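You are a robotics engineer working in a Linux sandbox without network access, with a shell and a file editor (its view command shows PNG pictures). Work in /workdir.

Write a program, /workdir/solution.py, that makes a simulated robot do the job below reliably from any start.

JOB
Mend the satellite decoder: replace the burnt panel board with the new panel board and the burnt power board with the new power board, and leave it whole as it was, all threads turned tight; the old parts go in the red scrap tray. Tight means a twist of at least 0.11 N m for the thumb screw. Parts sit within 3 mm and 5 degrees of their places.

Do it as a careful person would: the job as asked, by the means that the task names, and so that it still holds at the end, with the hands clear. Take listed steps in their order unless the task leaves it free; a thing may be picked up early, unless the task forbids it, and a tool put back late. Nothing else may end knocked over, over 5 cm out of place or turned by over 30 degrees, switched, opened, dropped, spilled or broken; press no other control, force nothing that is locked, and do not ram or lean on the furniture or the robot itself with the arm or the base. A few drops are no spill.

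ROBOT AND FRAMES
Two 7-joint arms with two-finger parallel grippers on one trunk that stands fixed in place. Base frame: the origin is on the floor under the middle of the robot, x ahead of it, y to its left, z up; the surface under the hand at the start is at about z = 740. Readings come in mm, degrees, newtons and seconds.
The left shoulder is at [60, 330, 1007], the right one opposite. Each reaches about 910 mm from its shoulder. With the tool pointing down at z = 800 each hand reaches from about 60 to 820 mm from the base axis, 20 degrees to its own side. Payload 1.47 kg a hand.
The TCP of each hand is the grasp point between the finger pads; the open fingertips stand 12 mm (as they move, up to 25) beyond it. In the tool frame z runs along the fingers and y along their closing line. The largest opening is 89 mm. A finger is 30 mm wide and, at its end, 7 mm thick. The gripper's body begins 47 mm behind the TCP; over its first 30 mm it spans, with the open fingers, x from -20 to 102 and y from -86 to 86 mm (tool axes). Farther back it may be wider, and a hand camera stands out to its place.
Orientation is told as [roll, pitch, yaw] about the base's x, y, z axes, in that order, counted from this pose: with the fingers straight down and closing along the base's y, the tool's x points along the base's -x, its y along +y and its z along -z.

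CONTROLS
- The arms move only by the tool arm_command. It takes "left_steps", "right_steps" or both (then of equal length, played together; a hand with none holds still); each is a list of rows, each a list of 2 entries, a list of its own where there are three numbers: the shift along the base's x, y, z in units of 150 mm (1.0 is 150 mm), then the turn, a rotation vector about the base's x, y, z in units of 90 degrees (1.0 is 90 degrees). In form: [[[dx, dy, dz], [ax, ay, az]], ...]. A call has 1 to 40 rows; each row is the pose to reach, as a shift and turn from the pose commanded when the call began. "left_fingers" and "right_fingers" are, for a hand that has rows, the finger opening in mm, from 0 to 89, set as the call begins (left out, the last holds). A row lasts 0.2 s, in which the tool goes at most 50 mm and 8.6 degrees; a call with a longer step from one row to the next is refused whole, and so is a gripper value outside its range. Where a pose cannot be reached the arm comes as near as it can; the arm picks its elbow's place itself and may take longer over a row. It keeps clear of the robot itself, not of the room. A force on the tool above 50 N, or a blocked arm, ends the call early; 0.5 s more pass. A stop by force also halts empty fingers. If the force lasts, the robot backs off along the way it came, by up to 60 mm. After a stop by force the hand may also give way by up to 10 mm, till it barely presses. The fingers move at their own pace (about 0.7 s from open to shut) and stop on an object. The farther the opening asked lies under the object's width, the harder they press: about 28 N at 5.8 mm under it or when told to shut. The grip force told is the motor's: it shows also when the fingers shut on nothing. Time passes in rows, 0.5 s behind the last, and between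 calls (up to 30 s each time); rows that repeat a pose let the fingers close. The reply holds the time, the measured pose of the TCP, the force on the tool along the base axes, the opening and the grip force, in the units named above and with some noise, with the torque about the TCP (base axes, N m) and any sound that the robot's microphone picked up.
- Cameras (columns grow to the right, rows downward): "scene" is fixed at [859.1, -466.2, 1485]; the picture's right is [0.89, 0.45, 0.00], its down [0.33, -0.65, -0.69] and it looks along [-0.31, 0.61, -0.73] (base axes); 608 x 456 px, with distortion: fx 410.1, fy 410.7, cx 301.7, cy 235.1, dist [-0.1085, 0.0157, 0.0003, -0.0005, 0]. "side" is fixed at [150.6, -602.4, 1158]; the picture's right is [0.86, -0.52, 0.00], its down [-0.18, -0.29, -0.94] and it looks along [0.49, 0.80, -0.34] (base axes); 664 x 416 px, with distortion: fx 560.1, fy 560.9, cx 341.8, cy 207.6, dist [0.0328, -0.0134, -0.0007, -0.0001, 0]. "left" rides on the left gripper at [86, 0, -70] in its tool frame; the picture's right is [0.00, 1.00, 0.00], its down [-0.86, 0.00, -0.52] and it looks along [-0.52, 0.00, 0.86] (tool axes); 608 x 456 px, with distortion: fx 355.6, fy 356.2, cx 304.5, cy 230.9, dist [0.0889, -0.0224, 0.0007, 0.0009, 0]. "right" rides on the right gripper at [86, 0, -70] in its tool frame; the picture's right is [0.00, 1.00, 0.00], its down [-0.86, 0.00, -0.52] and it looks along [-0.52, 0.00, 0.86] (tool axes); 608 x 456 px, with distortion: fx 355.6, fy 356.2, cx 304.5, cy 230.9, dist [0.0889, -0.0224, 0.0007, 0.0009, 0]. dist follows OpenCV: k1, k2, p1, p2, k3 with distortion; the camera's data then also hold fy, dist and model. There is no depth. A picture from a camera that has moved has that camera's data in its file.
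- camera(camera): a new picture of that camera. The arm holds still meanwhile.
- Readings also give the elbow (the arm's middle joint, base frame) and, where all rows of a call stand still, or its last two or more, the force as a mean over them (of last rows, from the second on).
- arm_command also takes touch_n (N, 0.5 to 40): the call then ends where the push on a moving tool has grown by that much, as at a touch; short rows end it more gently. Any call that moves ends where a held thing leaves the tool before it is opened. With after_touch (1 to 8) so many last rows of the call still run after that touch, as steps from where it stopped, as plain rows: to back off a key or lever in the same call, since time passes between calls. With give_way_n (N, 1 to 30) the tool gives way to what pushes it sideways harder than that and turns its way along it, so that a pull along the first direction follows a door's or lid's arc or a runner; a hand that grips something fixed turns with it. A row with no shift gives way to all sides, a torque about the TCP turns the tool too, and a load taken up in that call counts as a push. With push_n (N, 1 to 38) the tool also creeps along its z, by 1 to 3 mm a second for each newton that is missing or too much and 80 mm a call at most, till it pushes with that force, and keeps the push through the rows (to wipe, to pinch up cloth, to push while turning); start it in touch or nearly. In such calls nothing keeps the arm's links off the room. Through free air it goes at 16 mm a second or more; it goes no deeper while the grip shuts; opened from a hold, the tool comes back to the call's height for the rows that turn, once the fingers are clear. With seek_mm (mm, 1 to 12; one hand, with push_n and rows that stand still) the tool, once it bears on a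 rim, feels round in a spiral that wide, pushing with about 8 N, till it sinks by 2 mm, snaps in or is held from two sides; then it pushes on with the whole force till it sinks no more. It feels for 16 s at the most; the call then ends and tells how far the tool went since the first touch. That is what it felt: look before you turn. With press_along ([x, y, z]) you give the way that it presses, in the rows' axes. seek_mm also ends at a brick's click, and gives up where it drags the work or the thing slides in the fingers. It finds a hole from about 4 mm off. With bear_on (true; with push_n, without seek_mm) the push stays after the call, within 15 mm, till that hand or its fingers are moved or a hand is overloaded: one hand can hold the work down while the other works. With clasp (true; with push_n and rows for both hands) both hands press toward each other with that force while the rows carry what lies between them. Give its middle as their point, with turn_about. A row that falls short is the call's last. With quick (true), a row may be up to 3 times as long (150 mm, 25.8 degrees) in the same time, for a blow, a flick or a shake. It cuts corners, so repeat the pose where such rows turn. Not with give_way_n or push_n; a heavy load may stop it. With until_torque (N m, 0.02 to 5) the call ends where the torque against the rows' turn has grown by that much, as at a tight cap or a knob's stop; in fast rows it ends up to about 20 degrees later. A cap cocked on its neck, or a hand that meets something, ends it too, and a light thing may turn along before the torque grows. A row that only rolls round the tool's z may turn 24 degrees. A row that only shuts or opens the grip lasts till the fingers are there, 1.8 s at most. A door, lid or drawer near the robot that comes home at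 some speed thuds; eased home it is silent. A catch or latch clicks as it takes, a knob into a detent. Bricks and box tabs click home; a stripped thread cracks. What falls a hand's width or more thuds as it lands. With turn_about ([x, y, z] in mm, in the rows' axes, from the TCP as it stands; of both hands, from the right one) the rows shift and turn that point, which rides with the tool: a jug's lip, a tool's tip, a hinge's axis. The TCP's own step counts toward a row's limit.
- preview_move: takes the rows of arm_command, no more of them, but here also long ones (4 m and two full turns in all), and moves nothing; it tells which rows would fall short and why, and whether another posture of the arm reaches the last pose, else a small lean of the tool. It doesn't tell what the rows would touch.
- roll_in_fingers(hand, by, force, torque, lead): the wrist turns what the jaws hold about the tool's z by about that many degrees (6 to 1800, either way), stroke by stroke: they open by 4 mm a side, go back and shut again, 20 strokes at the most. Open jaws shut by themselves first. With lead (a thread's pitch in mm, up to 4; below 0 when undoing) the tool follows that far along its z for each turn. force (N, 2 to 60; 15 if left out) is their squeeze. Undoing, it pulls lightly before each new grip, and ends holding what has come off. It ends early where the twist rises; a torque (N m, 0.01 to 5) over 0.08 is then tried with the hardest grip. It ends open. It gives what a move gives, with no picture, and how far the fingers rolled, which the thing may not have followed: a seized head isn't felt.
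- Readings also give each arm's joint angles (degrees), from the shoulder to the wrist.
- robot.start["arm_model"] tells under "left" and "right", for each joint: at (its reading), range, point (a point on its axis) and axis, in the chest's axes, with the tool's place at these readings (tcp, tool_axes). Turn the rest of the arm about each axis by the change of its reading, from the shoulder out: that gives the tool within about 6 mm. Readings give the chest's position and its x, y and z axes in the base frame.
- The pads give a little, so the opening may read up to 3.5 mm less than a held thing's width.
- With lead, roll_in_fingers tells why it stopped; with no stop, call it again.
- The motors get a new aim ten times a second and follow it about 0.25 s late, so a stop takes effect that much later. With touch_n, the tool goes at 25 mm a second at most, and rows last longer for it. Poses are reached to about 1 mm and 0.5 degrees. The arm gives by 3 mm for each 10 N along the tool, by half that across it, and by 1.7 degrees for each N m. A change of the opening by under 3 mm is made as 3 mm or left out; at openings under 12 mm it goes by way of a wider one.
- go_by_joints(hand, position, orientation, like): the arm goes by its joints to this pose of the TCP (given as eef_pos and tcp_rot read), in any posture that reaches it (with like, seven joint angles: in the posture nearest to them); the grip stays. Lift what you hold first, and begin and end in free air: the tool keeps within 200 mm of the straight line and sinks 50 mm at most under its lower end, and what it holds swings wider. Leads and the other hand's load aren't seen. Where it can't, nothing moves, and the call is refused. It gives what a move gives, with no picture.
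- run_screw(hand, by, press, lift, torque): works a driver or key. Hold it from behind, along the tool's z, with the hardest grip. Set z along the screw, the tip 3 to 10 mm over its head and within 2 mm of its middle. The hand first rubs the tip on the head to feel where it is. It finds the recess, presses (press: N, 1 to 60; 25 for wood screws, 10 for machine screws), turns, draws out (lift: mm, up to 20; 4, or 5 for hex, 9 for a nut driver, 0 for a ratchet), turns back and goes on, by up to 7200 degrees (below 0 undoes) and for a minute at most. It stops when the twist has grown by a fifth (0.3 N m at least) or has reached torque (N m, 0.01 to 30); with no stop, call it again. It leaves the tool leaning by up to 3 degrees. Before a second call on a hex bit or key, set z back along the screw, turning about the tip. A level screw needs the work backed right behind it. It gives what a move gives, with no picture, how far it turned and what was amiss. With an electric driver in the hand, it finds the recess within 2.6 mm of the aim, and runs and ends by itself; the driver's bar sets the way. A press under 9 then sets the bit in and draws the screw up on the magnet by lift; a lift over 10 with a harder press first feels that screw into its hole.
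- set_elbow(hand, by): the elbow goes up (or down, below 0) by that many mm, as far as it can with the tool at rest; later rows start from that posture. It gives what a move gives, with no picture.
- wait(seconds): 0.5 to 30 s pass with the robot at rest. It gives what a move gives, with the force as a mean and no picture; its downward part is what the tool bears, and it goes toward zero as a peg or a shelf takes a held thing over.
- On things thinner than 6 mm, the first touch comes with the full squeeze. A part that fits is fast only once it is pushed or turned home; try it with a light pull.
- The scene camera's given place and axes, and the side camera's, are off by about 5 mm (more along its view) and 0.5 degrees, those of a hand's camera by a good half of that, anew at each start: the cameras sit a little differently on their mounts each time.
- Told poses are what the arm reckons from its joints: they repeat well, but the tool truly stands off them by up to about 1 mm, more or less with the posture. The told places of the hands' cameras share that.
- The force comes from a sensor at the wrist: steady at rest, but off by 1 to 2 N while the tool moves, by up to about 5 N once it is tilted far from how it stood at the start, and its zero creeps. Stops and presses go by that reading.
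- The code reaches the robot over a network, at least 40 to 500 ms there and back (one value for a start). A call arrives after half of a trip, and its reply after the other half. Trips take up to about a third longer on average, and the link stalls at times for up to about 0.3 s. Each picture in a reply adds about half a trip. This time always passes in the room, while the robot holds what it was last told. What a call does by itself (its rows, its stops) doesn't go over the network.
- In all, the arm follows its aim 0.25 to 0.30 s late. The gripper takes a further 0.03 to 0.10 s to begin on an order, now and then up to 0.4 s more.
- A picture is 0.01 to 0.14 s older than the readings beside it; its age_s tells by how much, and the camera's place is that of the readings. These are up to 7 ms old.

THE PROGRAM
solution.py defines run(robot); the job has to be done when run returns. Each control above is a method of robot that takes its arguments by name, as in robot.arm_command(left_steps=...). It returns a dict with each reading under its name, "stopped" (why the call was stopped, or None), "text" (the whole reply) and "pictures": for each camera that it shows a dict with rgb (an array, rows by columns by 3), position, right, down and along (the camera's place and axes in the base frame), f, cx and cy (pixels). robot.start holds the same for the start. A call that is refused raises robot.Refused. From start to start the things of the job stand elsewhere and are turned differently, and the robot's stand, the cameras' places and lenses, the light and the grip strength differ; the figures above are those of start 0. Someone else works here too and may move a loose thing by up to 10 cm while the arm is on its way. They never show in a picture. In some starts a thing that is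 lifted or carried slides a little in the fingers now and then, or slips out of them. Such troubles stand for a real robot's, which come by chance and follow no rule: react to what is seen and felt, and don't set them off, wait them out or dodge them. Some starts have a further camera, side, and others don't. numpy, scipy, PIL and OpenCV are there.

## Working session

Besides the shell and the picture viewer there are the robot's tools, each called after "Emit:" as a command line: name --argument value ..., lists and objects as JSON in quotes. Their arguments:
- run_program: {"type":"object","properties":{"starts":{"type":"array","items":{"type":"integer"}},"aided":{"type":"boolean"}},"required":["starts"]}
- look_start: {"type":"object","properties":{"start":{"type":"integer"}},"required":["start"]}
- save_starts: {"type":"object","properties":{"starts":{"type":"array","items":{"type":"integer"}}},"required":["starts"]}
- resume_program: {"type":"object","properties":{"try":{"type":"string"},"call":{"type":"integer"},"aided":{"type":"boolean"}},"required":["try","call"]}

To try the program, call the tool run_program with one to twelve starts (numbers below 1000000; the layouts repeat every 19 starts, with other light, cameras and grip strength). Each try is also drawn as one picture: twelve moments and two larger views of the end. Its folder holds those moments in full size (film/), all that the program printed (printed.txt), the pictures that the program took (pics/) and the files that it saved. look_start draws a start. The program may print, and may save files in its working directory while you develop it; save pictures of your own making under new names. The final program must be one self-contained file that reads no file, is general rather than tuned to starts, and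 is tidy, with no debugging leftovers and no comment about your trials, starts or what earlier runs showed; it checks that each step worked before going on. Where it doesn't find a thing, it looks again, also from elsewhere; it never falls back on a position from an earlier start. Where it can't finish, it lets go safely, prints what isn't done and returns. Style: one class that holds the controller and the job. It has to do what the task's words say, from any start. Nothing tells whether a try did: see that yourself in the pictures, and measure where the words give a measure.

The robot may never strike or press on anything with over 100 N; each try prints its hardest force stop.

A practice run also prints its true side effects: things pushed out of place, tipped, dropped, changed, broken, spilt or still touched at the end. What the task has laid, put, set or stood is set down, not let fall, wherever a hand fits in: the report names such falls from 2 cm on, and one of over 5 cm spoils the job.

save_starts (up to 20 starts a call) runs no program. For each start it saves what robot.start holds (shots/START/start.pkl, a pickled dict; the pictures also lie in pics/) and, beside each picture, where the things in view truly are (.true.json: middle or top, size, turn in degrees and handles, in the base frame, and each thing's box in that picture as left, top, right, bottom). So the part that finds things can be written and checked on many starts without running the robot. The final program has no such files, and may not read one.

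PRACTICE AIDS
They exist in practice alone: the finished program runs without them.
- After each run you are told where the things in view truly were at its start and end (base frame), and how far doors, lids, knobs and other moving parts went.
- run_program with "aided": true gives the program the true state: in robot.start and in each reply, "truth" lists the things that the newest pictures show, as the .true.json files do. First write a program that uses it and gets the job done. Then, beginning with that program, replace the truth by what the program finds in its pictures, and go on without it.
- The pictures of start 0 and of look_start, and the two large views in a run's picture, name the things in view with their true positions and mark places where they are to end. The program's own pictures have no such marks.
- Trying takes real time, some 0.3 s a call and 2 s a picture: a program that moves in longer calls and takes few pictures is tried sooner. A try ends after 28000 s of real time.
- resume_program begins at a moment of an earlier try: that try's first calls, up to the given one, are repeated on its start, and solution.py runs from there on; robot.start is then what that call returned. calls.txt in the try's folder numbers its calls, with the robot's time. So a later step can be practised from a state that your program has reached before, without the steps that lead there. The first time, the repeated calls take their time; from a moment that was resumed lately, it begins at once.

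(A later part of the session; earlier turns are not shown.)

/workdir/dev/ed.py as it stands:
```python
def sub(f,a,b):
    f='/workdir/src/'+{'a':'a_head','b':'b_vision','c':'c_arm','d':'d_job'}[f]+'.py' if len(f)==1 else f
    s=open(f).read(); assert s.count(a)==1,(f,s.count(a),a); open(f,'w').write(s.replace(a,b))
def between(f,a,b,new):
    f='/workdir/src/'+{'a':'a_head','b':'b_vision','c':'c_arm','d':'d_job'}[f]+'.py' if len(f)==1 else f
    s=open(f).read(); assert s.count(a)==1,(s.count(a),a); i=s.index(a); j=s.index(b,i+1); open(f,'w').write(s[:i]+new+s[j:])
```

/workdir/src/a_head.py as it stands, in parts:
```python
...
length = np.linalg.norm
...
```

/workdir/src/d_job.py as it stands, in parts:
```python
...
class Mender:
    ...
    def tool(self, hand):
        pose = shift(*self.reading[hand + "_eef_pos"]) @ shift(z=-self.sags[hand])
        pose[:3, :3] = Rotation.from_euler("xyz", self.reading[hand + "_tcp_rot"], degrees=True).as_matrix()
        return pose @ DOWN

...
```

```bash
cd /workdir && sed -n 283,585p src/d_job.py
```

```text
        self.mounts[hand], self.case.pose = mount, thing.pose

    def measure(self, hand, item, thing):
        """Measure a part against the decoder in the pictures of both hands."""
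        views = [self.view(hand), self.view(OTHER[hand])]
        views[1].slack = OTHER_ARM
        case, scenery = model(self.case.shape, self.case.pose, KNOWN), self.scenery(self.case, self.case.pose)
        if item is self.cover:
            case, scenery = model(shape(*SHELL), self.case.pose, BRUSHED), []
            fit(views[:1], [thing, model(case.shape, case.pose)], REACHES[2:])
            thing.pose, thing.slack = by_its_slots(views[0], thing.pose), MEASURED
        fit(views, [thing, case, model(gripper(self.opening(hand)), self.tool(hand)), *scenery], REACHES[2:])
        require(case.score > SEEN, "the decoder is not where it was")
        require(thing.score > SEEN, f"the {item.name} is not where it should be")
        self.case.pose, item.pose = case.pose, thing.pose

    def measure_held(self, hand):
        item, tool = self.held[hand], self.tool(hand)
        self.measure(hand, item, model(item.shape, tool @ item.in_hand, PINCHED, tool))
        item.in_hand = inverse(tool) @ item.pose

    # ------------------------------------------------------------ handling

    def set_inside(self, item, inside):
        item.pose, item.inside = self.case.pose @ item.seat, inside
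        hidden = [box for other in self.parts if other.inside
                  for box in repainted(other.shape, "any", other.seat[:3, 3])]
        self.case.shape = DECODER if self.cover.inside else shape(*BASE.boxes, *hidden)
        self.case.paint = "grey" if self.cover.inside else "mixed"

    def has_hold(self, hand):
        return abs(self.opening(hand) - self.held[hand].grip.width) < 1.5 + self.held[hand].grip.width / 20

    def check_hold(self, hand):
        item = self.held[hand]
        item.pose = self.tool(hand) @ item.in_hand
        require(self.has_hold(hand), f"the {hand} hand has no proper hold of the {item.name}")

    def take_hold(self, hand, item, grip):
        self.set_fingers(hand, grip.shut)
        x, _, z = (inverse(self.tool(hand)) @ self.where(item) @ grip.pose)[:3, 3]
        self.held[hand], item.grip, item.in_hand = item, grip, shift(x, 0, z) @ inverse(grip.pose)
        self.check_hold(hand)

    def let_go(self, hand):
        item = self.held.pop(hand)
        item.pose = self.tool(hand) @ item.in_hand
        self.set_fingers(hand, item.grip.opening)
        item.grip = item.view = None
        self.rise(hand)

    def obstacles(self, item):
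        return [*self.scenery(item, item.pose), model(STUDS, self.case.pose), model(TOO_LOW, shift(z=TABLE))]

    def easiest_grip(self, hand, item, goals):
        """The cost and the grip with which a hand best takes a thing to one of these poses."""
        pose, best = self.where(item), (np.inf, None)
        grips = grips_at(item, pose)
        costs = np.array([grip.cost for grip in grips], float)
        if item.view and not item.inside:
            things, covered = self.obstacles(item), (plan([item.view], "table", 4) < 0) & ~area(item.shape, pose, 5)
            for number, grip in enumerate(grips):
                tool = pose @ grip.pose
                costs[number] += covered[area(shape(*gripper(grip.opening + 10).boxes[1::4]), tool)].sum()
                costs[number] += 800 * blocked(gripper(grip.opening), tool, things)
                costs[number] += 120 * sum(length((tool - miss)[:3, 3]) < 12 for miss in self.misses)
        for cost, grip in sorted(zip(costs, grips), key=lambda choice: choice[0]):
            if cost < best[0]:
                cost += min(self.strain(hand, pose @ grip.pose) + 300,  # it can be laid aside and gripped anew
                            *[self.strain(hand, pose @ grip.pose, goal @ grip.pose) for goal in goals])
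                best = min(best, (cost, grip), key=lambda choice: choice[0])
        return best

    def pick(self, hand, item, goals):
        if self.behind_front_plate(item):
            self.tip_back(hand)
            raise RuntimeError(f"the {item.name} had to be tipped away from the front plate")
        grip = self.easiest_grip(hand, item, goals)[1]
        require(grip, f"the {hand} hand cannot grip the {item.name} as it lies")
        goal, deeper = self.where(item) @ grip.pose, item.inside * (0, 1.5, -1.5)[len(self.misses) % 3]
        self.misses.append(goal)
        self.travel(hand, goal @ shift(z=min((HOVER - goal[2, 3]) / goal[2, 2], -100)))
        if item is not self.screw:
            self.confirm(hand, item)
        goal = self.where(item) @ grip.pose @ shift(z=deeper)
        self.move(hand, goal @ shift(z=-45), grip.opening, pace=20)
        if self.feel(hand, goal, 4) > 3:
            if not item.inside and item.shape.boxes[0][0] not in ("grey", "steel"):
                self.draw_out(hand, item, goal)
            raise RuntimeError(f"something is in the way of the fingers at the {item.name}")
        self.take_hold(hand, item, grip)
        self.misses.clear()

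    def pick_upright(self, hand, item, goal):
        self.pick(hand, item, [goal])
        require(item.grip.pose[2, 2] < -0.99, f"the {item.name} has to be stood upright and gripped anew")

    def draw_out(self, hand, item, tool):
        """Drag a thing under the tips of the shut fingers to where they can get round it, unless they can here."""
        things, top = self.obstacles(item), middle_of(item, item.pose) + (0, 0, 5)
        press = shift(*top + (0, 0, 24)) @ turn(z=yaw_of(tool @ DOWN)) @ DOWN

        def hindrance(way):
            pose = way @ item.pose
            grips = [blocked(gripper(grip.opening), pose @ grip.pose, things) for grip in grips_at(item, pose)]
            return (min(grips, default=1) + length(way[:3, 3]) / 100
                    + blocked(item.shape, pose, things) / 2 + blocked(gripper(0), way @ press, things) / 2)

        way = min((shift(*15 * self.case.pose[:2, :2] @ step) for step in product((0, -1, 1), repeat=2)), key=hindrance)
        if way[:3, 3].any():
            self.move(hand, tool @ shift(z=-50))
            self.move(hand, shift(z=45) @ press, 0, pace=8)
            self.lower(hand, press, 3)
            self.follow(hand, poses_between(self.tool(hand), way @ self.tool(hand), 2), push_n=4, touch_n=15)

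    def behind_front_plate(self, item):
        """Whether a board stands in the decoder with its top edge too near to the front plate for a finger."""
        corners = apply(inverse(self.case.pose) @ self.where(item), item.shape.corners[0])
        return (np.abs(corners[np.argsort(corners[:, 2])[4:]].mean(0) - (0, -66, 30)) < (50, 8, 10)).all()

    def tip_back(self, hand):
        """Push such a board upright with the shut fingers, then pull its top edge back under their tips."""
        tool = min((self.case.pose @ shift(-22, 15, 24.3) @ turn(z=yaw) @ DOWN for yaw in (90, -90)),
                   key=lambda pose: self.strain(hand, pose))
        path = [shift(*self.case.pose[:3, 1:3] @ place) @ tool for place in (
            (-48, 130), (-48, 50), (-48, 9), (-63, 9), (-60, 9), (-60, 40), (-67, 40), (-67, 30))]
        self.travel(hand, path[0])
        self.move(hand, path[1], 0, pace=15)
        for pose in path[2:]:
            self.feel(hand, pose, 7, pace=2.5)
        self.move(hand, shift(*self.case.pose[:3, 1:3] @ (13, -1.5)) @ self.tool(hand), pace=2)

    def take_out(self, hand):
        """Draw the held part out of the decoder."""
        item = self.held[hand]
        self.move(hand, shift(z=12) @ self.tool(hand), pace=3)
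        self.check_hold(hand)
        self.set_inside(item, False)

    def skimming(self, item, pose, margin):
        """The pose at the height at which a carried thing just clears what lies about there."""
        near = area(item.shape, pose, margin)
        tops = [corners_of(other, other.pose)[:, 2].max() - TABLE + 9 for other in self.others(item)
                if (near & area(other.shape, other.pose)).any()]
        return floating(item, pose, max([CLEAR, *tops]))

    def carry(self, hand, pose):
        """Bring what a hand holds over this pose, no higher than it has to go."""
        item, arm, start = self.held[hand], self.arms[hand], self.tool(hand)
        pace = max(length((pose - item.pose)[:3, 3]) / 20, 8)
        path = [self.skimming(item, step @ item.in_hand, pace + 10) @ inverse(item.in_hand)
                for step in (start, *poses_between(start, pose @ inverse(item.in_hand), pace))]
        path[0] = at_least(start[2, 3], path[0])
        path = [at_least(max(other[2, 3] - 25 * abs(n - m) for m, other in enumerate(path)), step)
                for n, step in enumerate(path)]
        angles = posture(arm, path[-1])
        require(angles is not None, f"the {hand} arm cannot bring the {item.name} to its goal")
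        if path[0][2, 3] > start[2, 3] + 1:
            self.move(hand, path[0], pace=15)
        if abs(twist(arm, self.angles(hand), angles)) < 155:
            self.follow(hand, path[1:])
            self.check_hold(hand)
        if not close(self.tool(hand), path[-1], 8, 3):
            self.travel(hand, at_least(HOVER + 20, path[-1]))
            self.move(hand, path[-1])
        self.check_hold(hand)

    def carry_along(self, hand, way=1):
        """Take the held part along its route into the decoder or out of it; -1 goes the route backward."""
        for place in self.held[hand].route[::way]:
            pose = self.case.pose @ shift(*place)
            if pose[0, 3] > self.edge + 65:  # any nearer to the table's edge, a part that slips may fall to the floor
                self.carry(hand, pose)

    def set_down(self, hand, pose, leeway=5):
        item = self.held[hand]
        goal = pose @ inverse(item.in_hand)
        if self.tool(hand)[2, 3] > goal[2, 3] + 45:
            self.move(hand, shift(z=35) @ goal)
        height = self.lower(hand, goal, max(self.load(hand), 0) + 2.5, beyond=8, pace=4)
        self.check_hold(hand)
        require(height < leeway, f"the {item.name} has come down on something")
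        self.let_go(hand)

    def slide_cover(self, hand, places):
        """Move the held cover along the decoder; if the table is bare, too low for a fall to throw its screws out."""
        behind = floating(self.cover, self.case.pose @ shift(y=BEHIND), 0)
        lowest = 0 if close(behind, self.cover_spot(), 10, 3) else self.skimming(self.cover, behind, 8)[2, 3]
        edge = inverse(self.case.pose) @ self.tool(hand) @ self.cover.in_hand @ shift(y=-70)
        places, path = [(edge[0, 3], edge[1, 3] + 70, yaw_of(edge)), *places], []
        for start, goal in zip(places, places[1:]):
            path += [start, start, *np.linspace(start, goal, int(abs(goal[1] - start[1]) / 12) + 2)]
        self.follow(hand, [at_least(lowest, self.case.pose @ sliding(*place)) @ inverse(self.cover.in_hand)
                           for place in path])
        self.check_hold(hand)

    def carry_cover(self, hand, pose):
        """Slide the held cover off the decoder, as far as it is still on it, and bring it over a pose."""
        place = inverse(self.case.pose) @ self.cover.pose
        if close(place, sliding(0, np.clip(place[1, 3], 0, BEHIND), 0), 18, 8) and abs(place[2, 0]) < 0.05:
            self.slide_cover(hand, [(0, BEHIND, 0)])
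        if not close(self.cover.pose, pose, 15, 6):
            self.carry(hand, pose)

    def free_spot(self, hand, item, wanted, margin=45, reach=150, room=None):
        """The pose near the wanted one at which a thing, and any room that it needs, has the table to itself."""
        vacated = area(DECODER, self.home, 15) | area(DECODER, self.case.pose, 15)
        taken = ndimage.binary_opening(self.clutter & ~vacated) | (CELLS[..., 0] < self.edge)
        for other in self.others(item):
            taken |= area(other.shape, other.pose)
        away = length(CELLS - wanted[:2, 3], axis=2)
        under, around, beside = (mean_under(taken, body, axes_of(wanted), outer=rim)
                                 for body, rim in ((item.shape, 3), (item.shape, margin), (room or item.shape, 10)))
        awkward = np.maximum(np.abs(length(CELLS - self.arms[hand].points[0, :2], axis=2) - 535) - 165, 0)
        cost = away + 1e5 * under + 4000 * around + 130 * (beside > 0.001) + 5 * awkward
        cell = np.unravel_index(np.where(away < reach, cost, np.inf).argmin(), away.shape)
        return floating(item, wanted if away[cell] < CELL else shift(*CELLS[cell] - wanted[:2, 3]) @ wanted, 0)

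    def lay_aside(self, hand):
        """Put the held thing down on a free part of the table, so that it can be taken up afresh."""
        item, tool = self.held[hand], self.tool(hand)
        near = tool[:2, 3] if item is self.case else (440, 260 * SIDE[hand])
        goals = [shift(*near, TABLE + 70) @ turn(z=yaw_of(tool @ DOWN) + yaw) @ item.grip.lean @ DOWN
                 for yaw in ([0] if item is self.case else range(0, 360, 30))]
        spot = self.free_spot(hand, item, min(goals, key=lambda goal: self.strain(hand, goal)) @ item.in_hand)
        self.carry(hand, spot)
        self.set_down(hand, spot, leeway=np.inf)

    def snap_in(self, hand):
        """Push the held plug home; returns whether it is fast, by its snap or else by a light pull."""
        self.lower(hand, self.tool(hand), 26, beyond=22, pace=0.6)
        snapped, home = "snap" in self.reading["text"], self.tool(hand)
        if not snapped:
            self.move(hand, shift(z=6) @ home, pace=2)
        return (snapped or self.load(hand) > 2) and self.lower(hand, home, max(self.load(hand), 0) + 4) < 3

    def line_up(self, hand):
        """Bring the held part over its place in the decoder, and the other hand's camera to where it sees that."""
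        item, watcher = self.held[hand], OTHER[hand]
        if item is self.cover:
            self.carry_cover(hand, self.case.pose @ shift(y=BEHIND))
            self.look(watcher, apply(self.case.pose, (-100, 60, 30)), 350, [-70, -80], [22])
            for places in SLIDE_ON:
                self.measure_held(hand)
                self.slide_cover(hand, places)
        else:
            self.carry_along(hand)
            self.carry(hand, self.case.pose @ item.seat)
            self.look(watcher, apply(self.case.pose @ item.seat, (0, 0, 20)), 350,
                      [180 + SIDE[watcher] * yaw for yaw in (45, 60)], [33])
            self.measure_held(hand)

    def seat(self, hand):
        """Put the held part into its place in the decoder, while the other hand watches."""
        item = self.held[hand]
        self.line_up(hand)
        for aside in ((0, 0), (0, 0), (0.8, 0.8), (-0.8, 0.8), (0.8, -0.8), (-0.8, -0.8)):
            self.move(hand, self.case.pose @ shift(z=item.entry + 7) @ item.seat @ inverse(item.in_hand), pace=15)
            self.measure_held(hand)
            goal = self.case.pose @ shift(*aside) @ item.seat @ inverse(item.in_hand)
            if item is self.cover:  # a screw that comes down beside its thread topples out of the cover
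                height = self.lower(hand, self.true_up(hand, goal), 3.5, pace=0.5)
            else:
                height = self.lower(hand, goal, 3.5)
            self.check_hold(hand)
            if (height < item.entry + 2 and self.snap_in(hand)) if item is self.plug else height < 2.7:
                break
            self.move(hand, shift(z=item.entry + 12 - height) @ self.tool(hand), pace=8)
        else:
            raise RuntimeError(f"the {item.name} does not go in")
        self.let_go(hand)
        self.measure(hand, item, model(item.shape, self.case.pose @ item.seat, SETTLED))
        require(self.in_place(item), f"the {item.name} does not sit right")
        self.set_inside(item, True)

    def hand_over(self, giver):
        """Pick up the new panel board and pass it to the other hand, which takes it by its top."""
        item, taker = self.new_panel, OTHER[giver]
        flat, face = abs(item.pose[2, 1]) > 0.9 and item.pose[2, 3] < TABLE + 13, 0 if item.pose[2, 1] > 0 else 180
        poses = [floating(item, on_table(420, 170, yaw) @ turn(x=45) @ turn(z=face), 62) for yaw in range(-60, 61, 15)]
        self.pick(giver, item, poses)
        edges = item.grip
        top = next((grip for grip in item.grips[:6]  # one that leaves room between the two hands
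                    if ((inverse(edges.pose) @ grip.pose)[0, ::3] < (0, -43)).all()), None)
        require(flat and top, f"the {item.name} has to be laid down and gripped anew")
        self.carry(giver, min(poses, key=lambda pose: self.strain(giver, pose @ edges.pose) + self.strain(
            taker, pose @ top.pose, self.case.pose @ item.seat @ top.pose)))
        self.set_fingers(taker, 24)
        self.travel(taker, item.pose @ top.pose @ shift(z=-90))
        views = [self.view(taker), self.view(giver)]
        views[1].slack = OTHER_ARM
        thing = model(item.shape, item.pose, np.add(PINCHED, 1), self.tool(giver))
        fit(views, [thing, *[model(gripper(self.opening(hand)), self.tool(hand)) for hand in HANDS]], REACHES[2:])
        require(thing.score > SEEN, f"the {item.name} has shifted in the fingers")
        item.pose = thing.pose
        self.move(taker, item.pose @ top.pose @ shift(z=-20), pace=20)
        require(self.feel(taker, item.pose @ top.pose, 5) < 3, f"the fingers have run into the {item.name}")
        self.set_fingers(taker, top.shut)
        require(abs(self.opening(taker) - top.width) < 1.6, f"the {taker} hand has missed the {item.name}'s edge")
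        self.held[taker], item.grip, item.in_hand = self.held.pop(giver), top, inverse(top.pose)
        self.set_fingers(giver, edges.opening)
        self.move(giver, self.tool(giver) @ shift(z=-80))
        self.park(giver)
```

```bash
cd /workdir && cat > /tmp/e.py <<'E'
from ed import sub
sub('d', """                costs[number] += 120 * sum(length((tool - miss)[:3, 3]) < 12 for miss in self.misses)
""", """                costs[number] += 120 * sum(abs(tool[:3, 1] @ miss[:3, 1]) for miss in self.misses
                                           if length((tool - miss)[:3, 3]) < 12)
""")
E
PYTHONPATH=$PYTHONPATH:/workdir/dev python /tmp/e.py && python build.py dev troubles=5 resume=085_start231:283
```

```text
(no output)
```

Emit:
resume_program --try "085_start231" --call 283 --aided true

```text
start 231: the program ran to its end; ended at 953 s after 138 calls; force stops 0; side effects: none; picture: runs/087_start231/film.png
truly, at the start (base frame, mm): decoder base middle [556.0, -96.0, 763.0], turned -20.0 degrees; new power board middle [669.0, 104.0, 752.0], turned -152.0 degrees; new panel board middle [554.0, 94.0, 744.0], turned -135.0 degrees; vented cover middle [557.0, -96.0, 774.0], turned -20.0 degrees; thumb screw middle [484.0, -9.0, 789.0], turned -20.0 degrees; thumb screw middle [668.0, -75.0, 789.0], turned -20.0 degrees; red scrap tray top [700.0, -360.0, 744.0], turned -90.0 degrees; scrap tray middle [700.0, -360.0, 754.0], turned -90.0 degrees; decoder leaflet middle [842.0, 68.0, 873.0], turned -89.0 degrees
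truly, at the end (base frame, mm): decoder base middle [556.0, -96.0, 763.0], turned -20.0 degrees; vented cover middle [556.0, -96.0, 774.0], turned -20.0 degrees; thumb screw middle [484.0, -8.0, 789.0], turned 5.0 degrees; thumb screw middle [668.0, -76.0, 789.0], turned -17.0 degrees; burnt panel board middle [653.0, -340.0, 748.0], turned -91.0 degrees; burnt power board middle [699.0, -340.0, 756.0], turned -90.0 degrees; red scrap tray top [700.0, -360.0, 744.0], turned -90.0 degrees; scrap tray middle [700.0, -360.0, 754.0], turned -90.0 degrees
The decoder is mended.
clock 952.5 calls 421
```

```bash
cd /workdir && cat runs/087_start231/printed.txt | grep -v '^ ' | grep -i -E 'trying|mended|Not done' | head; python build.py final && awk 'length>120' solution.py; wc -l solution.py; cp -r src src_088; cp solution.py src_088/solution_088.txt; grep -n -i -E 'truth|debug|trial|open\(|save|imwrite' solution.py
```

```text
The decoder is mended.
1734 solution.py
```

Emit:
run_program --starts '[245,246,247,248,249,250,251,252,253,254,255,256]'

```text
start 245: the program ran to its end; ended at 931 s after 363 calls; force stops 0; side effects: none; picture: runs/088_start245/film.png
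truly, at the start (base frame, mm): decoder base middle [629.0, -36.0, 763.0], turned -53.0 degrees; new power board middle [715.0, 181.0, 752.0], turned -44.0 degrees; new panel board middle [450.0, 311.0, 744.0], turned -37.0 degrees; vented cover middle [630.0, -36.0, 774.0], turned -53.0 degrees; thumb screw middle [617.0, 77.0, 789.0], turned -53.0 degrees; thumb screw middle [734.0, -81.0, 789.0], turned -53.0 degrees; red scrap tray top [750.0, -310.0, 744.0], turned -90.0 degrees
truly, at the end (base frame, mm): decoder base middle [629.0, -37.0, 763.0], turned -53.0 degrees; new power board middle [609.0, 17.0, 766.0], turned -54.0 degrees; new panel board middle [588.0, -67.0, 765.0], turned -53.0 degrees; vented cover middle [630.0, -36.0, 774.0], turned -53.0 degrees; thumb screw middle [616.0, 76.0, 789.0], turned -53.0 degrees; thumb screw middle [734.0, -81.0, 789.0], turned -53.0 degrees; burnt panel board middle [705.0, -290.0, 748.0], turned -90.0 degrees; burnt power board middle [751.0, -289.0, 756.0], turned -90.0 degrees; red scrap tray top [750.0, -310.0, 744.0], turned -90.0 degrees
The decoder is mended.

start 246: the program ran to its end; ended at 913 s after 355 calls; force stops 0; side effects: none; picture: runs/088_start246/film.png
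truly, at the start (base frame, mm): decoder base middle [581.0, -36.0, 763.0], turned -39.0 degrees; new power board middle [688.0, 138.0, 752.0], turned -179.0 degrees; new panel board middle [500.0, 295.0, 744.0], turned 134.0 degrees; vented cover middle [581.0, -36.0, 774.0], turned -39.0 degrees; thumb screw middle [541.0, 70.0, 789.0], turned -39.0 degrees; thumb screw middle [693.0, -53.0, 789.0], turned -39.0 degrees; red scrap tray top [750.0, -360.0, 744.0], turned -90.0 degrees
truly, at the end (base frame, mm): decoder base middle [582.0, -37.0, 763.0], turned -39.0 degrees; new power board middle [550.0, 10.0, 766.0], turned -39.0 degrees; new panel board middle [549.0, -76.0, 765.0], turned -39.0 degrees; vented cover middle [582.0, -36.0, 774.0], turned -39.0 degrees; thumb screw middle [541.0, 69.0, 789.0], turned -37.0 degrees; thumb screw middle [694.0, -53.0, 789.0], turned -33.0 degrees; burnt panel board middle [703.0, -339.0, 748.0], turned -91.0 degrees; burnt power board middle [752.0, -339.0, 756.0], turned -90.0 degrees; red scrap tray top [750.0, -360.0, 744.0], turned -90.0 degrees
The decoder is mended.

start 247: the program ran to its end; ended at 1129 s after 434 calls; force stops 0; side effects: none; picture: runs/088_start247/film.png
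truly, at the start (base frame, mm): decoder base middle [669.0, 196.0, 763.0], turned -86.0 degrees; new power board middle [433.0, 212.0, 752.0], turned 124.0 degrees; new panel board middle [549.0, 445.0, 744.0], turned 152.0 degrees; vented cover middle [670.0, 196.0, 774.0], turned -86.0 degrees; thumb screw middle [721.0, 297.0, 789.0], turned -86.0 degrees; thumb screw middle [733.0, 102.0, 789.0], turned -86.0 degrees; red scrap tray top [653.0, -124.0, 744.0], turned -168.0 degrees; scrap tray middle [653.0, -124.0, 754.0], turned -168.0 degrees
truly, at the end (base frame, mm): decoder base middle [670.0, 197.0, 763.0], turned -86.0 degrees; new power board middle [684.0, 252.0, 766.0], turned -86.0 degrees; new panel board middle [619.0, 193.0, 765.0], turned -86.0 degrees; vented cover middle [670.0, 197.0, 774.0], turned -87.0 degrees; thumb screw middle [721.0, 298.0, 789.0], turned -86.0 degrees; thumb screw middle [733.0, 102.0, 789.0], turned -84.0 degrees; burnt panel board middle [677.0, -142.0, 748.0], turned 10.0 degrees; burnt power board middle [626.0, -101.0, 756.0], turned -168.0 degrees; red scrap tray top [653.0, -124.0, 744.0], turned -168.0 degrees
Trying to fit the new panel board: something is in the way of the fingers at the new panel board
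Trying to fit the new panel board: the right hand has no proper hold of the new panel board
Trying to put the burnt power board in the tray: the right hand has no proper hold of the burnt power board
The decoder is mended.

start 248: the program ran to its end; ended at 862 s after 358 calls; force stops 0; side effects: none; picture: runs/088_start248/film.png
truly, at the start (base frame, mm): decoder base middle [468.0, 36.0, 763.0], turned -84.0 degrees; new power board middle [624.0, 410.0, 752.0], turned -3.0 degrees; new panel board middle [628.0, 250.0, 744.0], turned -86.0 degrees; vented cover middle [468.0, 36.0, 774.0], turned -84.0 degrees; thumb screw middle [514.0, 139.0, 789.0], turned -84.0 degrees; thumb screw middle [535.0, -55.0, 789.0], turned -84.0 degrees; red scrap tray top [650.0, -260.0, 744.0], turned -90.0 degrees; scrap tray middle [650.0, -260.0, 754.0], turned -90.0 degrees
truly, at the end (base frame, mm): decoder base middle [468.0, 37.0, 763.0], turned -84.0 degrees; new power board middle [479.0, 93.0, 766.0], turned -84.0 degrees; new panel board middle [417.0, 30.0, 765.0], turned -84.0 degrees; vented cover middle [468.0, 36.0, 774.0], turned -83.0 degrees; thumb screw middle [514.0, 140.0, 789.0], turned -80.0 degrees; thumb screw middle [536.0, -54.0, 789.0], turned -79.0 degrees; burnt panel board middle [607.0, -283.0, 749.0], turned -90.0 degrees; burnt power board middle [651.0, -212.0, 760.0], turned -1.0 degrees; red scrap tray top [650.0, -260.0, 744.0], turned -90.0 degrees; scrap tray middle [650.0, -260.0, 754.0], turned -90.0 degrees; control board middle [390.0, -645.0, 756.0], turned -90.0 degrees
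The decoder is mended.

start 249: the program ran to its end; ended at 833 s after 359 calls; force stops 0; side effects: none; picture: runs/088_start249/film.png
truly, at the start (base frame, mm): decoder base middle [513.0, 69.0, 763.0], turned -108.0 degrees; new power board middle [703.0, 297.0, 752.0], turned -31.0 degrees; new panel board middle [699.0, 139.0, 744.0], turned -148.0 degrees; vented cover middle [513.0, 69.0, 774.0], turned -108.0 degrees; thumb screw middle [598.0, 144.0, 789.0], turned -108.0 degrees; thumb screw middle [537.0, -42.0, 789.0], turned -108.0 degrees; red scrap tray top [650.0, -260.0, 744.0], turned -90.0 degrees; decoder leaflet middle [874.0, 50.0, 873.0], turned -90.0 degrees
truly, at the end (base frame, mm): decoder base middle [514.0, 71.0, 763.0], turned -108.0 degrees; new power board middle [546.0, 118.0, 766.0], turned -108.0 degrees; new panel board middle [465.0, 86.0, 765.0], turned -108.0 degrees; vented cover middle [514.0, 71.0, 774.0], turned -109.0 degrees; thumb screw middle [599.0, 146.0, 789.0], turned -105.0 degrees; thumb screw middle [537.0, -40.0, 789.0], turned -102.0 degrees; burnt panel board middle [607.0, -282.0, 749.0], turned -90.0 degrees; burnt power board middle [651.0, -213.0, 760.0], turned -1.0 degrees; red scrap tray top [650.0, -260.0, 744.0], turned -90.0 degrees; scrap tray middle [650.0, -260.0, 754.0], turned -90.0 degrees; control board middle [390.0, -645.0, 756.0], turned -90.0 degrees
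The decoder is mended.

start 250: the program ran to its end; ended at 902 s after 399 calls; force stops 0; side effects: none; picture: runs/088_start250/film.png
truly, at the start (base frame, mm): decoder base middle [556.0, -96.0, 763.0], turned -20.0 degrees; new power board middle [669.0, 104.0, 752.0], turned -152.0 degrees; new panel board middle [554.0, 94.0, 744.0], turned -135.0 degrees; vented cover middle [557.0, -96.0, 774.0], turned -20.0 degrees; thumb screw middle [484.0, -9.0, 789.0], turned -20.0 degrees; thumb screw middle [668.0, -75.0, 789.0], turned -20.0 degrees; red scrap tray top [700.0, -360.0, 744.0], turned -90.0 degrees; scrap tray middle [700.0, -360.0, 754.0], turned -90.0 degrees
truly, at the end (base frame, mm): decoder base middle [557.0, -97.0, 763.0], turned -20.0 degrees; new power board middle [511.0, -62.0, 766.0], turned -20.0 degrees; new panel board middle [540.0, -145.0, 765.0], turned -20.0 degrees; vented cover middle [557.0, -96.0, 774.0], turned -20.0 degrees; thumb screw middle [484.0, -9.0, 789.0], turned -148.0 degrees; thumb screw middle [669.0, -76.0, 789.0], turned -17.0 degrees; burnt panel board middle [653.0, -340.0, 748.0], turned -92.0 degrees; burnt power board middle [701.0, -381.0, 756.0], turned 90.0 degrees; red scrap tray top [700.0, -360.0, 744.0], turned -90.0 degrees; scrap tray middle [700.0, -360.0, 754.0], turned -90.0 degrees
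The decoder is mended.

start 251: the program ran to its end; ended at 1003 s after 384 calls; force stops 0; side effects: none; picture: runs/088_start251/film.png
truly, at the start (base frame, mm): decoder base middle [546.0, 47.0, 763.0], turned -111.0 degrees; new power board middle [423.0, 366.0, 752.0], turned -24.0 degrees; new panel board middle [647.0, 348.0, 744.0], turned 20.0 degrees; vented cover middle [547.0, 46.0, 774.0], turned -111.0 degrees; thumb screw middle [635.0, 118.0, 789.0], turned -111.0 degrees; thumb screw middle [565.0, -65.0, 789.0], turned -111.0 degrees; red scrap tray top [700.0, -210.0, 744.0], turned -90.0 degrees; decoder leaflet middle [863.0, 143.0, 873.0], turned -95.0 degrees
truly, at the end (base frame, mm): decoder base middle [547.0, 47.0, 763.0], turned -111.0 degrees; new power board middle [582.0, 92.0, 766.0], turned -111.0 degrees; new panel board middle [499.0, 66.0, 765.0], turned -111.0 degrees; vented cover middle [547.0, 47.0, 774.0], turned -111.0 degrees; thumb screw middle [635.0, 118.0, 789.0], turned -112.0 degrees; thumb screw middle [565.0, -65.0, 789.0], turned -106.0 degrees; burnt panel board middle [651.0, -190.0, 748.0], turned -91.0 degrees; burnt power board middle [699.0, -261.0, 756.0], turned 0.0 degrees; red scrap tray top [700.0, -210.0, 744.0], turned -90.0 degrees; control board middle [440.0, -595.0, 756.0], turned -90.0 degrees
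Trying to fit the new power board: the left hand has no proper hold of the new power board
The decoder is mended.

start 252: the program ran to its end; ended at 872 s after 369 calls; force stops 0; side effects: none; picture: runs/088_start252/film.png
truly, at the start (base frame, mm): decoder base middle [567.0, 70.0, 763.0], turned -141.0 degrees; new power board middle [337.0, 192.0, 752.0], turned -149.0 degrees; new panel board middle [636.0, 350.0, 744.0], turned 27.0 degrees; vented cover middle [568.0, 70.0, 774.0], turned -141.0 degrees; thumb screw middle [680.0, 88.0, 789.0], turned -141.0 degrees; thumb screw middle [528.0, -36.0, 789.0], turned -141.0 degrees; red scrap tray top [650.0, -260.0, 744.0], turned -90.0 degrees; scrap tray middle [650.0, -260.0, 754.0], turned -90.0 degrees
truly, at the end (base frame, mm): decoder base middle [569.0, 70.0, 763.0], turned -140.0 degrees; new power board middle [622.0, 92.0, 766.0], turned -140.0 degrees; new panel board middle [536.0, 109.0, 765.0], turned -140.0 degrees; vented cover middle [570.0, 70.0, 774.0], turned -140.0 degrees; thumb screw middle [681.0, 88.0, 789.0], turned -140.0 degrees; thumb screw middle [530.0, -37.0, 789.0], turned -136.0 degrees; burnt panel board middle [603.0, -282.0, 748.0], turned -89.0 degrees; burnt power board middle [651.0, -213.0, 756.0], turned 0.0 degrees; red scrap tray top [650.0, -260.0, 744.0], turned -90.0 degrees; scrap tray middle [650.0, -260.0, 754.0], turned -90.0 degrees; control board middle [390.0, -645.0, 756.0], turned -90.0 degrees
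Trying to bring the decoder within reach of both hands: the right hand has no proper hold of the decoder
The decoder is mended.

start 253: the program ran to its end; ended at 949 s after 396 calls; force stops 0; side effects: none; picture: runs/088_start253/film.png
truly, at the start (base frame, mm): decoder base middle [638.0, -5.0, 763.0], turned -77.0 degrees; new power board middle [419.0, 126.0, 752.0], turned 32.0 degrees; new panel board middle [613.0, 257.0, 744.0], turned 57.0 degrees; vented cover middle [638.0, -5.0, 774.0], turned -77.0 degrees; thumb screw middle [671.0, 104.0, 789.0], turned -77.0 degrees; thumb screw middle [716.0, -87.0, 789.0], turned -77.0 degrees; red scrap tray top [650.0, -260.0, 744.0], turned -90.0 degrees; scrap tray middle [650.0, -260.0, 754.0], turned -90.0 degrees
truly, at the end (base frame, mm): decoder base middle [636.0, -6.0, 763.0], turned -76.0 degrees; new power board middle [639.0, 51.0, 766.0], turned -76.0 degrees; new panel board middle [586.0, -18.0, 765.0], turned -76.0 degrees; vented cover middle [637.0, -6.0, 774.0], turned -77.0 degrees; thumb screw middle [669.0, 103.0, 789.0], turned -76.0 degrees; thumb screw middle [714.0, -87.0, 789.0], turned -70.0 degrees; burnt panel board middle [601.0, -283.0, 748.0], turned -91.0 degrees; burnt power board middle [679.0, -280.0, 756.0], turned -90.0 degrees; red scrap tray top [650.0, -260.0, 744.0], turned -90.0 degrees; scrap tray middle [650.0, -260.0, 754.0], turned -90.0 degrees; control board middle [390.0, -645.0, 756.0], turned -90.0 degrees
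Trying to fit the new panel board: the left hand has no proper hold of the new panel board
Trying to put the cover back: stopped in row 4 (right hand): the held thing left the tool; the commanded pose is now the measured one
The decoder is mended.

start 254: the program ran to its end; ended at 826 s after 356 calls; force stops 0; side effects: none; picture: runs/088_start254/film.png
truly, at the start (base frame, mm): decoder base middle [576.0, 82.0, 763.0], turned -94.0 degrees; new power board middle [662.0, 350.0, 752.0], turned -29.0 degrees; new panel board middle [313.0, 255.0, 744.0], turned -28.0 degrees; vented cover middle [577.0, 82.0, 774.0], turned -94.0 degrees; thumb screw middle [640.0, 176.0, 789.0], turned -94.0 degrees; thumb screw middle [627.0, -19.0, 789.0], turned -94.0 degrees; red scrap tray top [650.0, -260.0, 744.0], turned -90.0 degrees; scrap tray middle [650.0, -260.0, 754.0], turned -90.0 degrees
truly, at the end (base frame, mm): decoder base middle [577.0, 84.0, 763.0], turned -94.0 degrees; new power board middle [598.0, 138.0, 766.0], turned -95.0 degrees; new panel board middle [526.0, 87.0, 765.0], turned -94.0 degrees; vented cover middle [577.0, 84.0, 774.0], turned -95.0 degrees; thumb screw middle [642.0, 177.0, 789.0], turned -93.0 degrees; thumb screw middle [627.0, -18.0, 789.0], turned -95.0 degrees; burnt panel board middle [602.0, -283.0, 748.0], turned -92.0 degrees; burnt power board middle [650.0, -212.0, 756.0], turned 0.0 degrees; red scrap tray top [650.0, -260.0, 744.0], turned -90.0 degrees; scrap tray middle [650.0, -260.0, 754.0], turned -90.0 degrees; control board middle [390.0, -645.0, 756.0], turned -90.0 degrees
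The decoder is mended.

start 255: the program ran to its end; ended at 906 s after 371 calls; force stops 0; side effects: none; picture: runs/088_start255/film.png
truly, at the start (base frame, mm): decoder base middle [621.0, 140.0, 763.0], turned -124.0 degrees; new power board middle [423.0, 182.0, 752.0], turned 113.0 degrees; new panel board middle [679.0, 433.0, 744.0], turned 68.0 degrees; vented cover middle [622.0, 140.0, 774.0], turned -124.0 degrees; thumb screw middle [724.0, 189.0, 789.0], turned -124.0 degrees; thumb screw middle [615.0, 26.0, 789.0], turned -124.0 degrees; red scrap tray top [650.0, -210.0, 744.0], turned -90.0 degrees; scrap tray middle [650.0, -210.0, 754.0], turned -90.0 degrees
truly, at the end (base frame, mm): decoder base middle [620.0, 141.0, 763.0], turned -124.0 degrees; new power board middle [665.0, 177.0, 766.0], turned -124.0 degrees; new panel board middle [577.0, 169.0, 765.0], turned -124.0 degrees; vented cover middle [621.0, 140.0, 774.0], turned -124.0 degrees; thumb screw middle [723.0, 190.0, 789.0], turned -122.0 degrees; thumb screw middle [613.0, 27.0, 789.0], turned -123.0 degrees; burnt panel board middle [612.0, -233.0, 748.0], turned -86.0 degrees; burnt power board middle [652.0, -163.0, 756.0], turned 0.0 degrees; red scrap tray top [650.0, -210.0, 744.0], turned -90.0 degrees; control board middle [390.0, -595.0, 756.0], turned -90.0 degrees; scrap tray middle [650.0, -210.0, 754.0], turned -90.0 degrees; fence unit panel middle [565.0, -650.0, 766.0], turned -90.0 degrees
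The decoder is mended.

start 256: the program ran to its end; ended at 846 s after 355 calls; force stops 0; side effects: none; picture: runs/088_start256/film.png
truly, at the start (base frame, mm): decoder base middle [515.0, -5.0, 763.0], turned -76.0 degrees; new power board middle [507.0, 449.0, 752.0], turned 38.0 degrees; new panel board middle [444.0, 244.0, 745.0], turned -25.0 degrees; vented cover middle [515.0, -5.0, 774.0], turned -76.0 degrees; thumb screw middle [547.0, 103.0, 789.0], turned -76.0 degrees; thumb screw middle [594.0, -87.0, 789.0], turned -76.0 degrees; red scrap tray top [650.0, -310.0, 744.0], turned -90.0 degrees; scrap tray middle [650.0, -310.0, 754.0], turned -90.0 degrees; decoder leaflet middle [830.0, 42.0, 873.0], turned -90.0 degrees
truly, at the end (base frame, mm): decoder base middle [515.0, -7.0, 763.0], turned -77.0 degrees; new power board middle [519.0, 51.0, 766.0], turned -77.0 degrees; new panel board middle [465.0, -18.0, 765.0], turned -77.0 degrees; vented cover middle [516.0, -6.0, 774.0], turned -77.0 degrees; thumb screw middle [549.0, 102.0, 789.0], turned -76.0 degrees; thumb screw middle [594.0, -89.0, 789.0], turned -67.0 degrees; burnt panel board middle [601.0, -332.0, 748.0], turned -90.0 degrees; burnt power board middle [650.0, -261.0, 756.0], turned -1.0 degrees; red scrap tray top [650.0, -310.0, 744.0], turned -90.0 degrees; scrap tray middle [650.0, -310.0, 754.0], turned -90.0 degrees
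The decoder is mended.
```

```bash
cd /workdir && python dev/inside.py 088; cat dev/inside.py | head -40; head -c 1500 runs/088_start245/calls.txt; echo; for d in runs/088_start*; do echo $d $(grep -c "touch_n=26\|touch_n': 26\|touch_n: 26" $d/calls.txt) ; done
```

```text
import sys,glob,json,cv2,numpy as np
sys.path.insert(0,'/workdir')
exec(open('/workdir/src/a_head.py').read()+open('/workdir/src/b_vision.py').read())
T=[]
for d in sorted(glob.glob(f'/workdir/runs/{sys.argv[1]}_*')):
    F=sorted(glob.glob(d+'/pics/*_right.png'),key=lambda f:int(f.split('/')[-1].split('_')[0])); g=white_balance(cv2.imread(F[1])[...,::-1]); best=None
    for f in F[::-1]:
        im=cv2.GaussianBlur(cv2.imread(f)[...,::-1]*g,(0,0),1)+2; r,gr,b=np.moveaxis(im,2,0); w,c=np.log(r/gr),np.log(b/gr)
        j=json.load(open(f[:-3]+'json')); blue=ndimage.binary_opening((c>.3)&(w<-.15),iterations=2)
        if blue.sum()<250 or j['position'][2]<1000: continue
        L=ndimage.label(blue)[0]; y,x=map(int,ndimage.center_of_mass(L==np.bincount(L.ravel(),L.ravel()>0).argmax()))
        P=np.pad(cv2.imread(f),((200,200),(200,200),(0,0)))[y+20:y+380,x+20:x+380]; best=cv2.resize(P,(300,300),interpolation=cv2.INTER_AREA); cv2.putText(best,d[-3:]+' '+f.split('/')[-1],(3,14),0,.5,(255,255,255)); break
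    T.append(best if best is not None else np.zeros((300,300,3),np.uint8))
while len(T)%4: T.append(T[0]*0)
cv2.imwrite('/workdir/v/inside.png',np.vstack([np.hstack(T[i:i+4]) for i in range(0,len(T),4)]))
1 2.8 s go_by_joints
2 4.9 s go_by_joints
3 5.2 s camera
4 7.8 s go_by_joints
5 8.0 s camera
6 9.8 s go_by_joints
7 10.0 s camera
8 12.6 s go_by_joints
9 12.9 s camera
10 17.7 s go_by_joints
11 18.0 s camera
12 23.3 s go_by_joints
13 25.3 s arm_command
14 29.2 s arm_command
15 30.6 s arm_command
16 34.1 s go_by_joints
17 35.8 s arm_command
18 36.0 s camera
19 38.1 s go_by_joints
20 38.4 s camera
21 42.6 s go_by_joints
22 42.8 s camera
23 44.9 s go_by_joints
24 45.2 s camera
25 49.4 s go_by_joints
26 49.7 s camera
27 51.5 s arm_command
28 54.9 s arm_command
29 56.9 s arm_command
30 58.3 s arm_command
31 63.0 s arm_command
32 65.8 s arm_command
33 67.5 s arm_command
34 68.9 s arm_command
35 70.3 s go_by_joints
36 71.5 s arm_command
37 71.8 s camera
38 75.8 s go_by_joints
39 80.5 s go_by_joints
40 82.5 s arm_command
41 86.3 s arm_command
42 87.7 s arm_command
43 91.4 s go_by_joints
44 93.0 s arm_command
45 93.3 s camera
46 95.5 s go_by_joints
47 95.7 s camera
48 99.1 s go_by_joints
49 99.3 s camera
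50 102.2 s go_by_joints
51 102.5 s camera
52 104.4 s go_by_joints
53 104.7 s camera
54 106.6 s arm_command
55 109.0 s arm_command
56 113.7 s arm_command
57 118.3 s arm_command
58 123.5 s arm_command
59 128.2 s arm_command
60 132.8 s arm_command
61 137.4 s arm_command
62 142.3 s arm_command
63 147.0 s arm_command
64 151.6 s arm_command
65 156.4 s arm_command
66 161.2 s arm_command
67 165.9 s arm_command
68 170.6 s arm_command
69 175.2 s arm_command
70 179.9 s arm_command
71 181.1 s arm
runs/088_start245 0
runs/088_start246 0
runs/088_start247 0
runs/088_start248 0
runs/088_start249 0
runs/088_start250 0
runs/088_start251 0
runs/088_start252 0
runs/088_start253 0
runs/088_start254 0
runs/088_start255 0
runs/088_start256 0
```

View /workdir/v/inside.png

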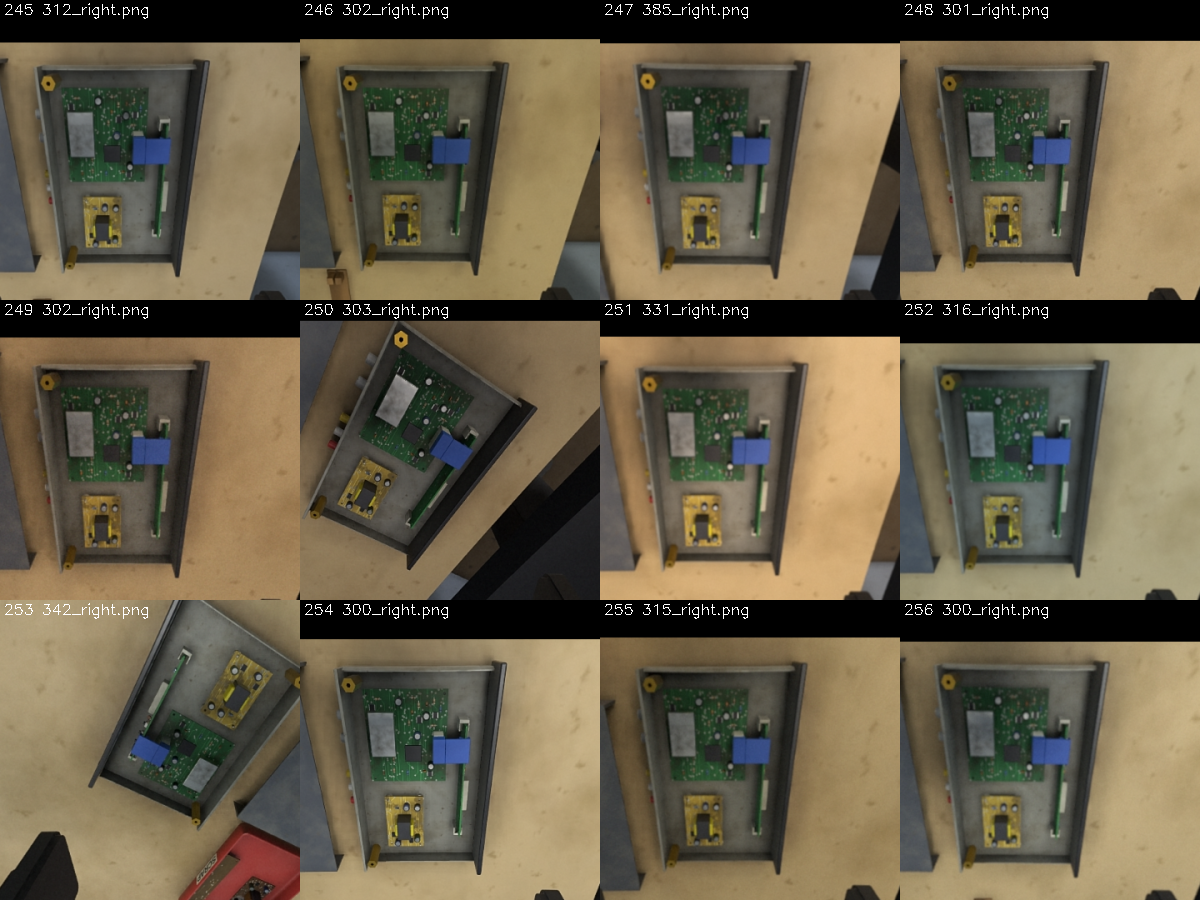

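```bash
cd /workdir && cat > /tmp/m.py <<'E'
import numpy as np
# base, power, panel, cover (x,y,yaw), start base
R={245:((629,-37,-53),(609,17,-54),(588,-67,-53),(630,-36,-53),(629,-36,-53)),
246:((582,-37,-39),(550,10,-39),(549,-76,-39),(582,-36,-39),(581,-36,-39)),
247:((670,197,-86),(684,252,-86),(619,193,-86),(670,197,-87),(669,196,-86)),
248:((468,37,-84),(479,93,-84),(417,30,-84),(468,36,-83),(468,36,-84)),
249:((514,71,-108),(546,118,-108),(465,86,-108),(514,71,-109),(513,69,-108)),
250:((557,-97,-20),(511,-62,-20),(540,-145,-20),(557,-96,-20),(556,-96,-20)),
251:((547,47,-111),(582,92,-111),(499,66,-111),(547,47,-111),(546,47,-111)),
252:((569,70,-140),(622,92,-140),(536,109,-140),(570,70,-140),(567,70,-141)),
253:((636,-6,-76),(639,51,-76),(586,-18,-76),(637,-6,-77),(638,-5,-77)),
254:((577,84,-94),(598,138,-95),(526,87,-94),(577,84,-95),(576,82,-94)),
255:((620,141,-124),(665,177,-124),(577,169,-124),(621,140,-124),(621,140,-124)),
256:((515,-7,-77),(519,51,-77),(465,-18,-77),(516,-6,-77),(515,-5,-76))}
for s,(b,*o) in R.items():
    a=np.radians(b[2]); M=np.array([[np.cos(a),np.sin(a)],[-np.sin(a),np.cos(a)]])
    print(s,*[f"{n} {np.round(M@(np.array(p[:2])-b[:2]),1)} {p[2]-b[2]:+d}" for n,p in zip(('power','panel','cover','home'),o)])
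E
python /tmp/m.py; ls runs/088_start250/pics | grep png | tail -22 | tr '\n' ' '
```

```text
245 power [-55.2  16.5] -1 panel [ -0.7 -50.8] +0 cover [-0.2  1.4] +0 home [-0.8  0.6] +0
246 power [-54.4  16.4] +0 panel [ -1.1 -51.1] +0 cover [-0.6  0.8] +0 home [-1.4  0.1] +0
247 power [-53.9  17.8] +0 panel [  0.4 -51.2] +0 cover [0. 0.] -1 home [ 0.9 -1.1] +0
248 power [-54.5  16.8] +0 panel [  1.6 -51.5] +0 cover [ 1.  -0.1] +1 home [ 1.  -0.1] +0
249 power [-54.6  15.9] +0 panel [  0.9 -51.2] +0 cover [0. 0.] -1 home [ 2.2 -0.3] +0
250 power [-55.2  17.2] +0 panel [  0.4 -50.9] +0 cover [-0.3  0.9] +0 home [-1.3  0.6] +0
251 power [-54.6  16.5] +0 panel [ -0.5 -51.6] +0 cover [0. 0.] +0 home [ 0.4 -0.9] +0
252 power [-54.7  17.2] +0 panel [  0.2 -51.1] +0 cover [-0.8  0.6] +0 home [ 1.5 -1.3] -1
253 power [-54.6  16.7] +0 panel [ -0.5 -51.4] +0 cover [0.2 1. ] -1 home [-0.5  2.2] -1
254 power [-55.3  17.2] -1 panel [  0.6 -51.1] +0 cover [0. 0.] -1 home [ 2.1 -0.9] +0
255 power [-55.   17.2] +0 panel [  0.8 -51.3] +0 cover [0.3 1.4] +0 home [0.3 1.4] +0
256 power [-55.6  16.9] +0 panel [ -0.5 -51.2] +0 cover [-0.7  1.2] +0 home [-1.9  0.4] +1
320_left.png 323_right.png 324_left.png 328_right.png 329_left.png 333_right.png 337_left.png 339_left.png 341_right.png 343_right.png 345_left.png 358_left.png 368_left.png 378_right.png 401_right.png 403_right.png 427_left.png 429_left.png 432_right.png 434_right.png 436_left.png 448_left.png 
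```

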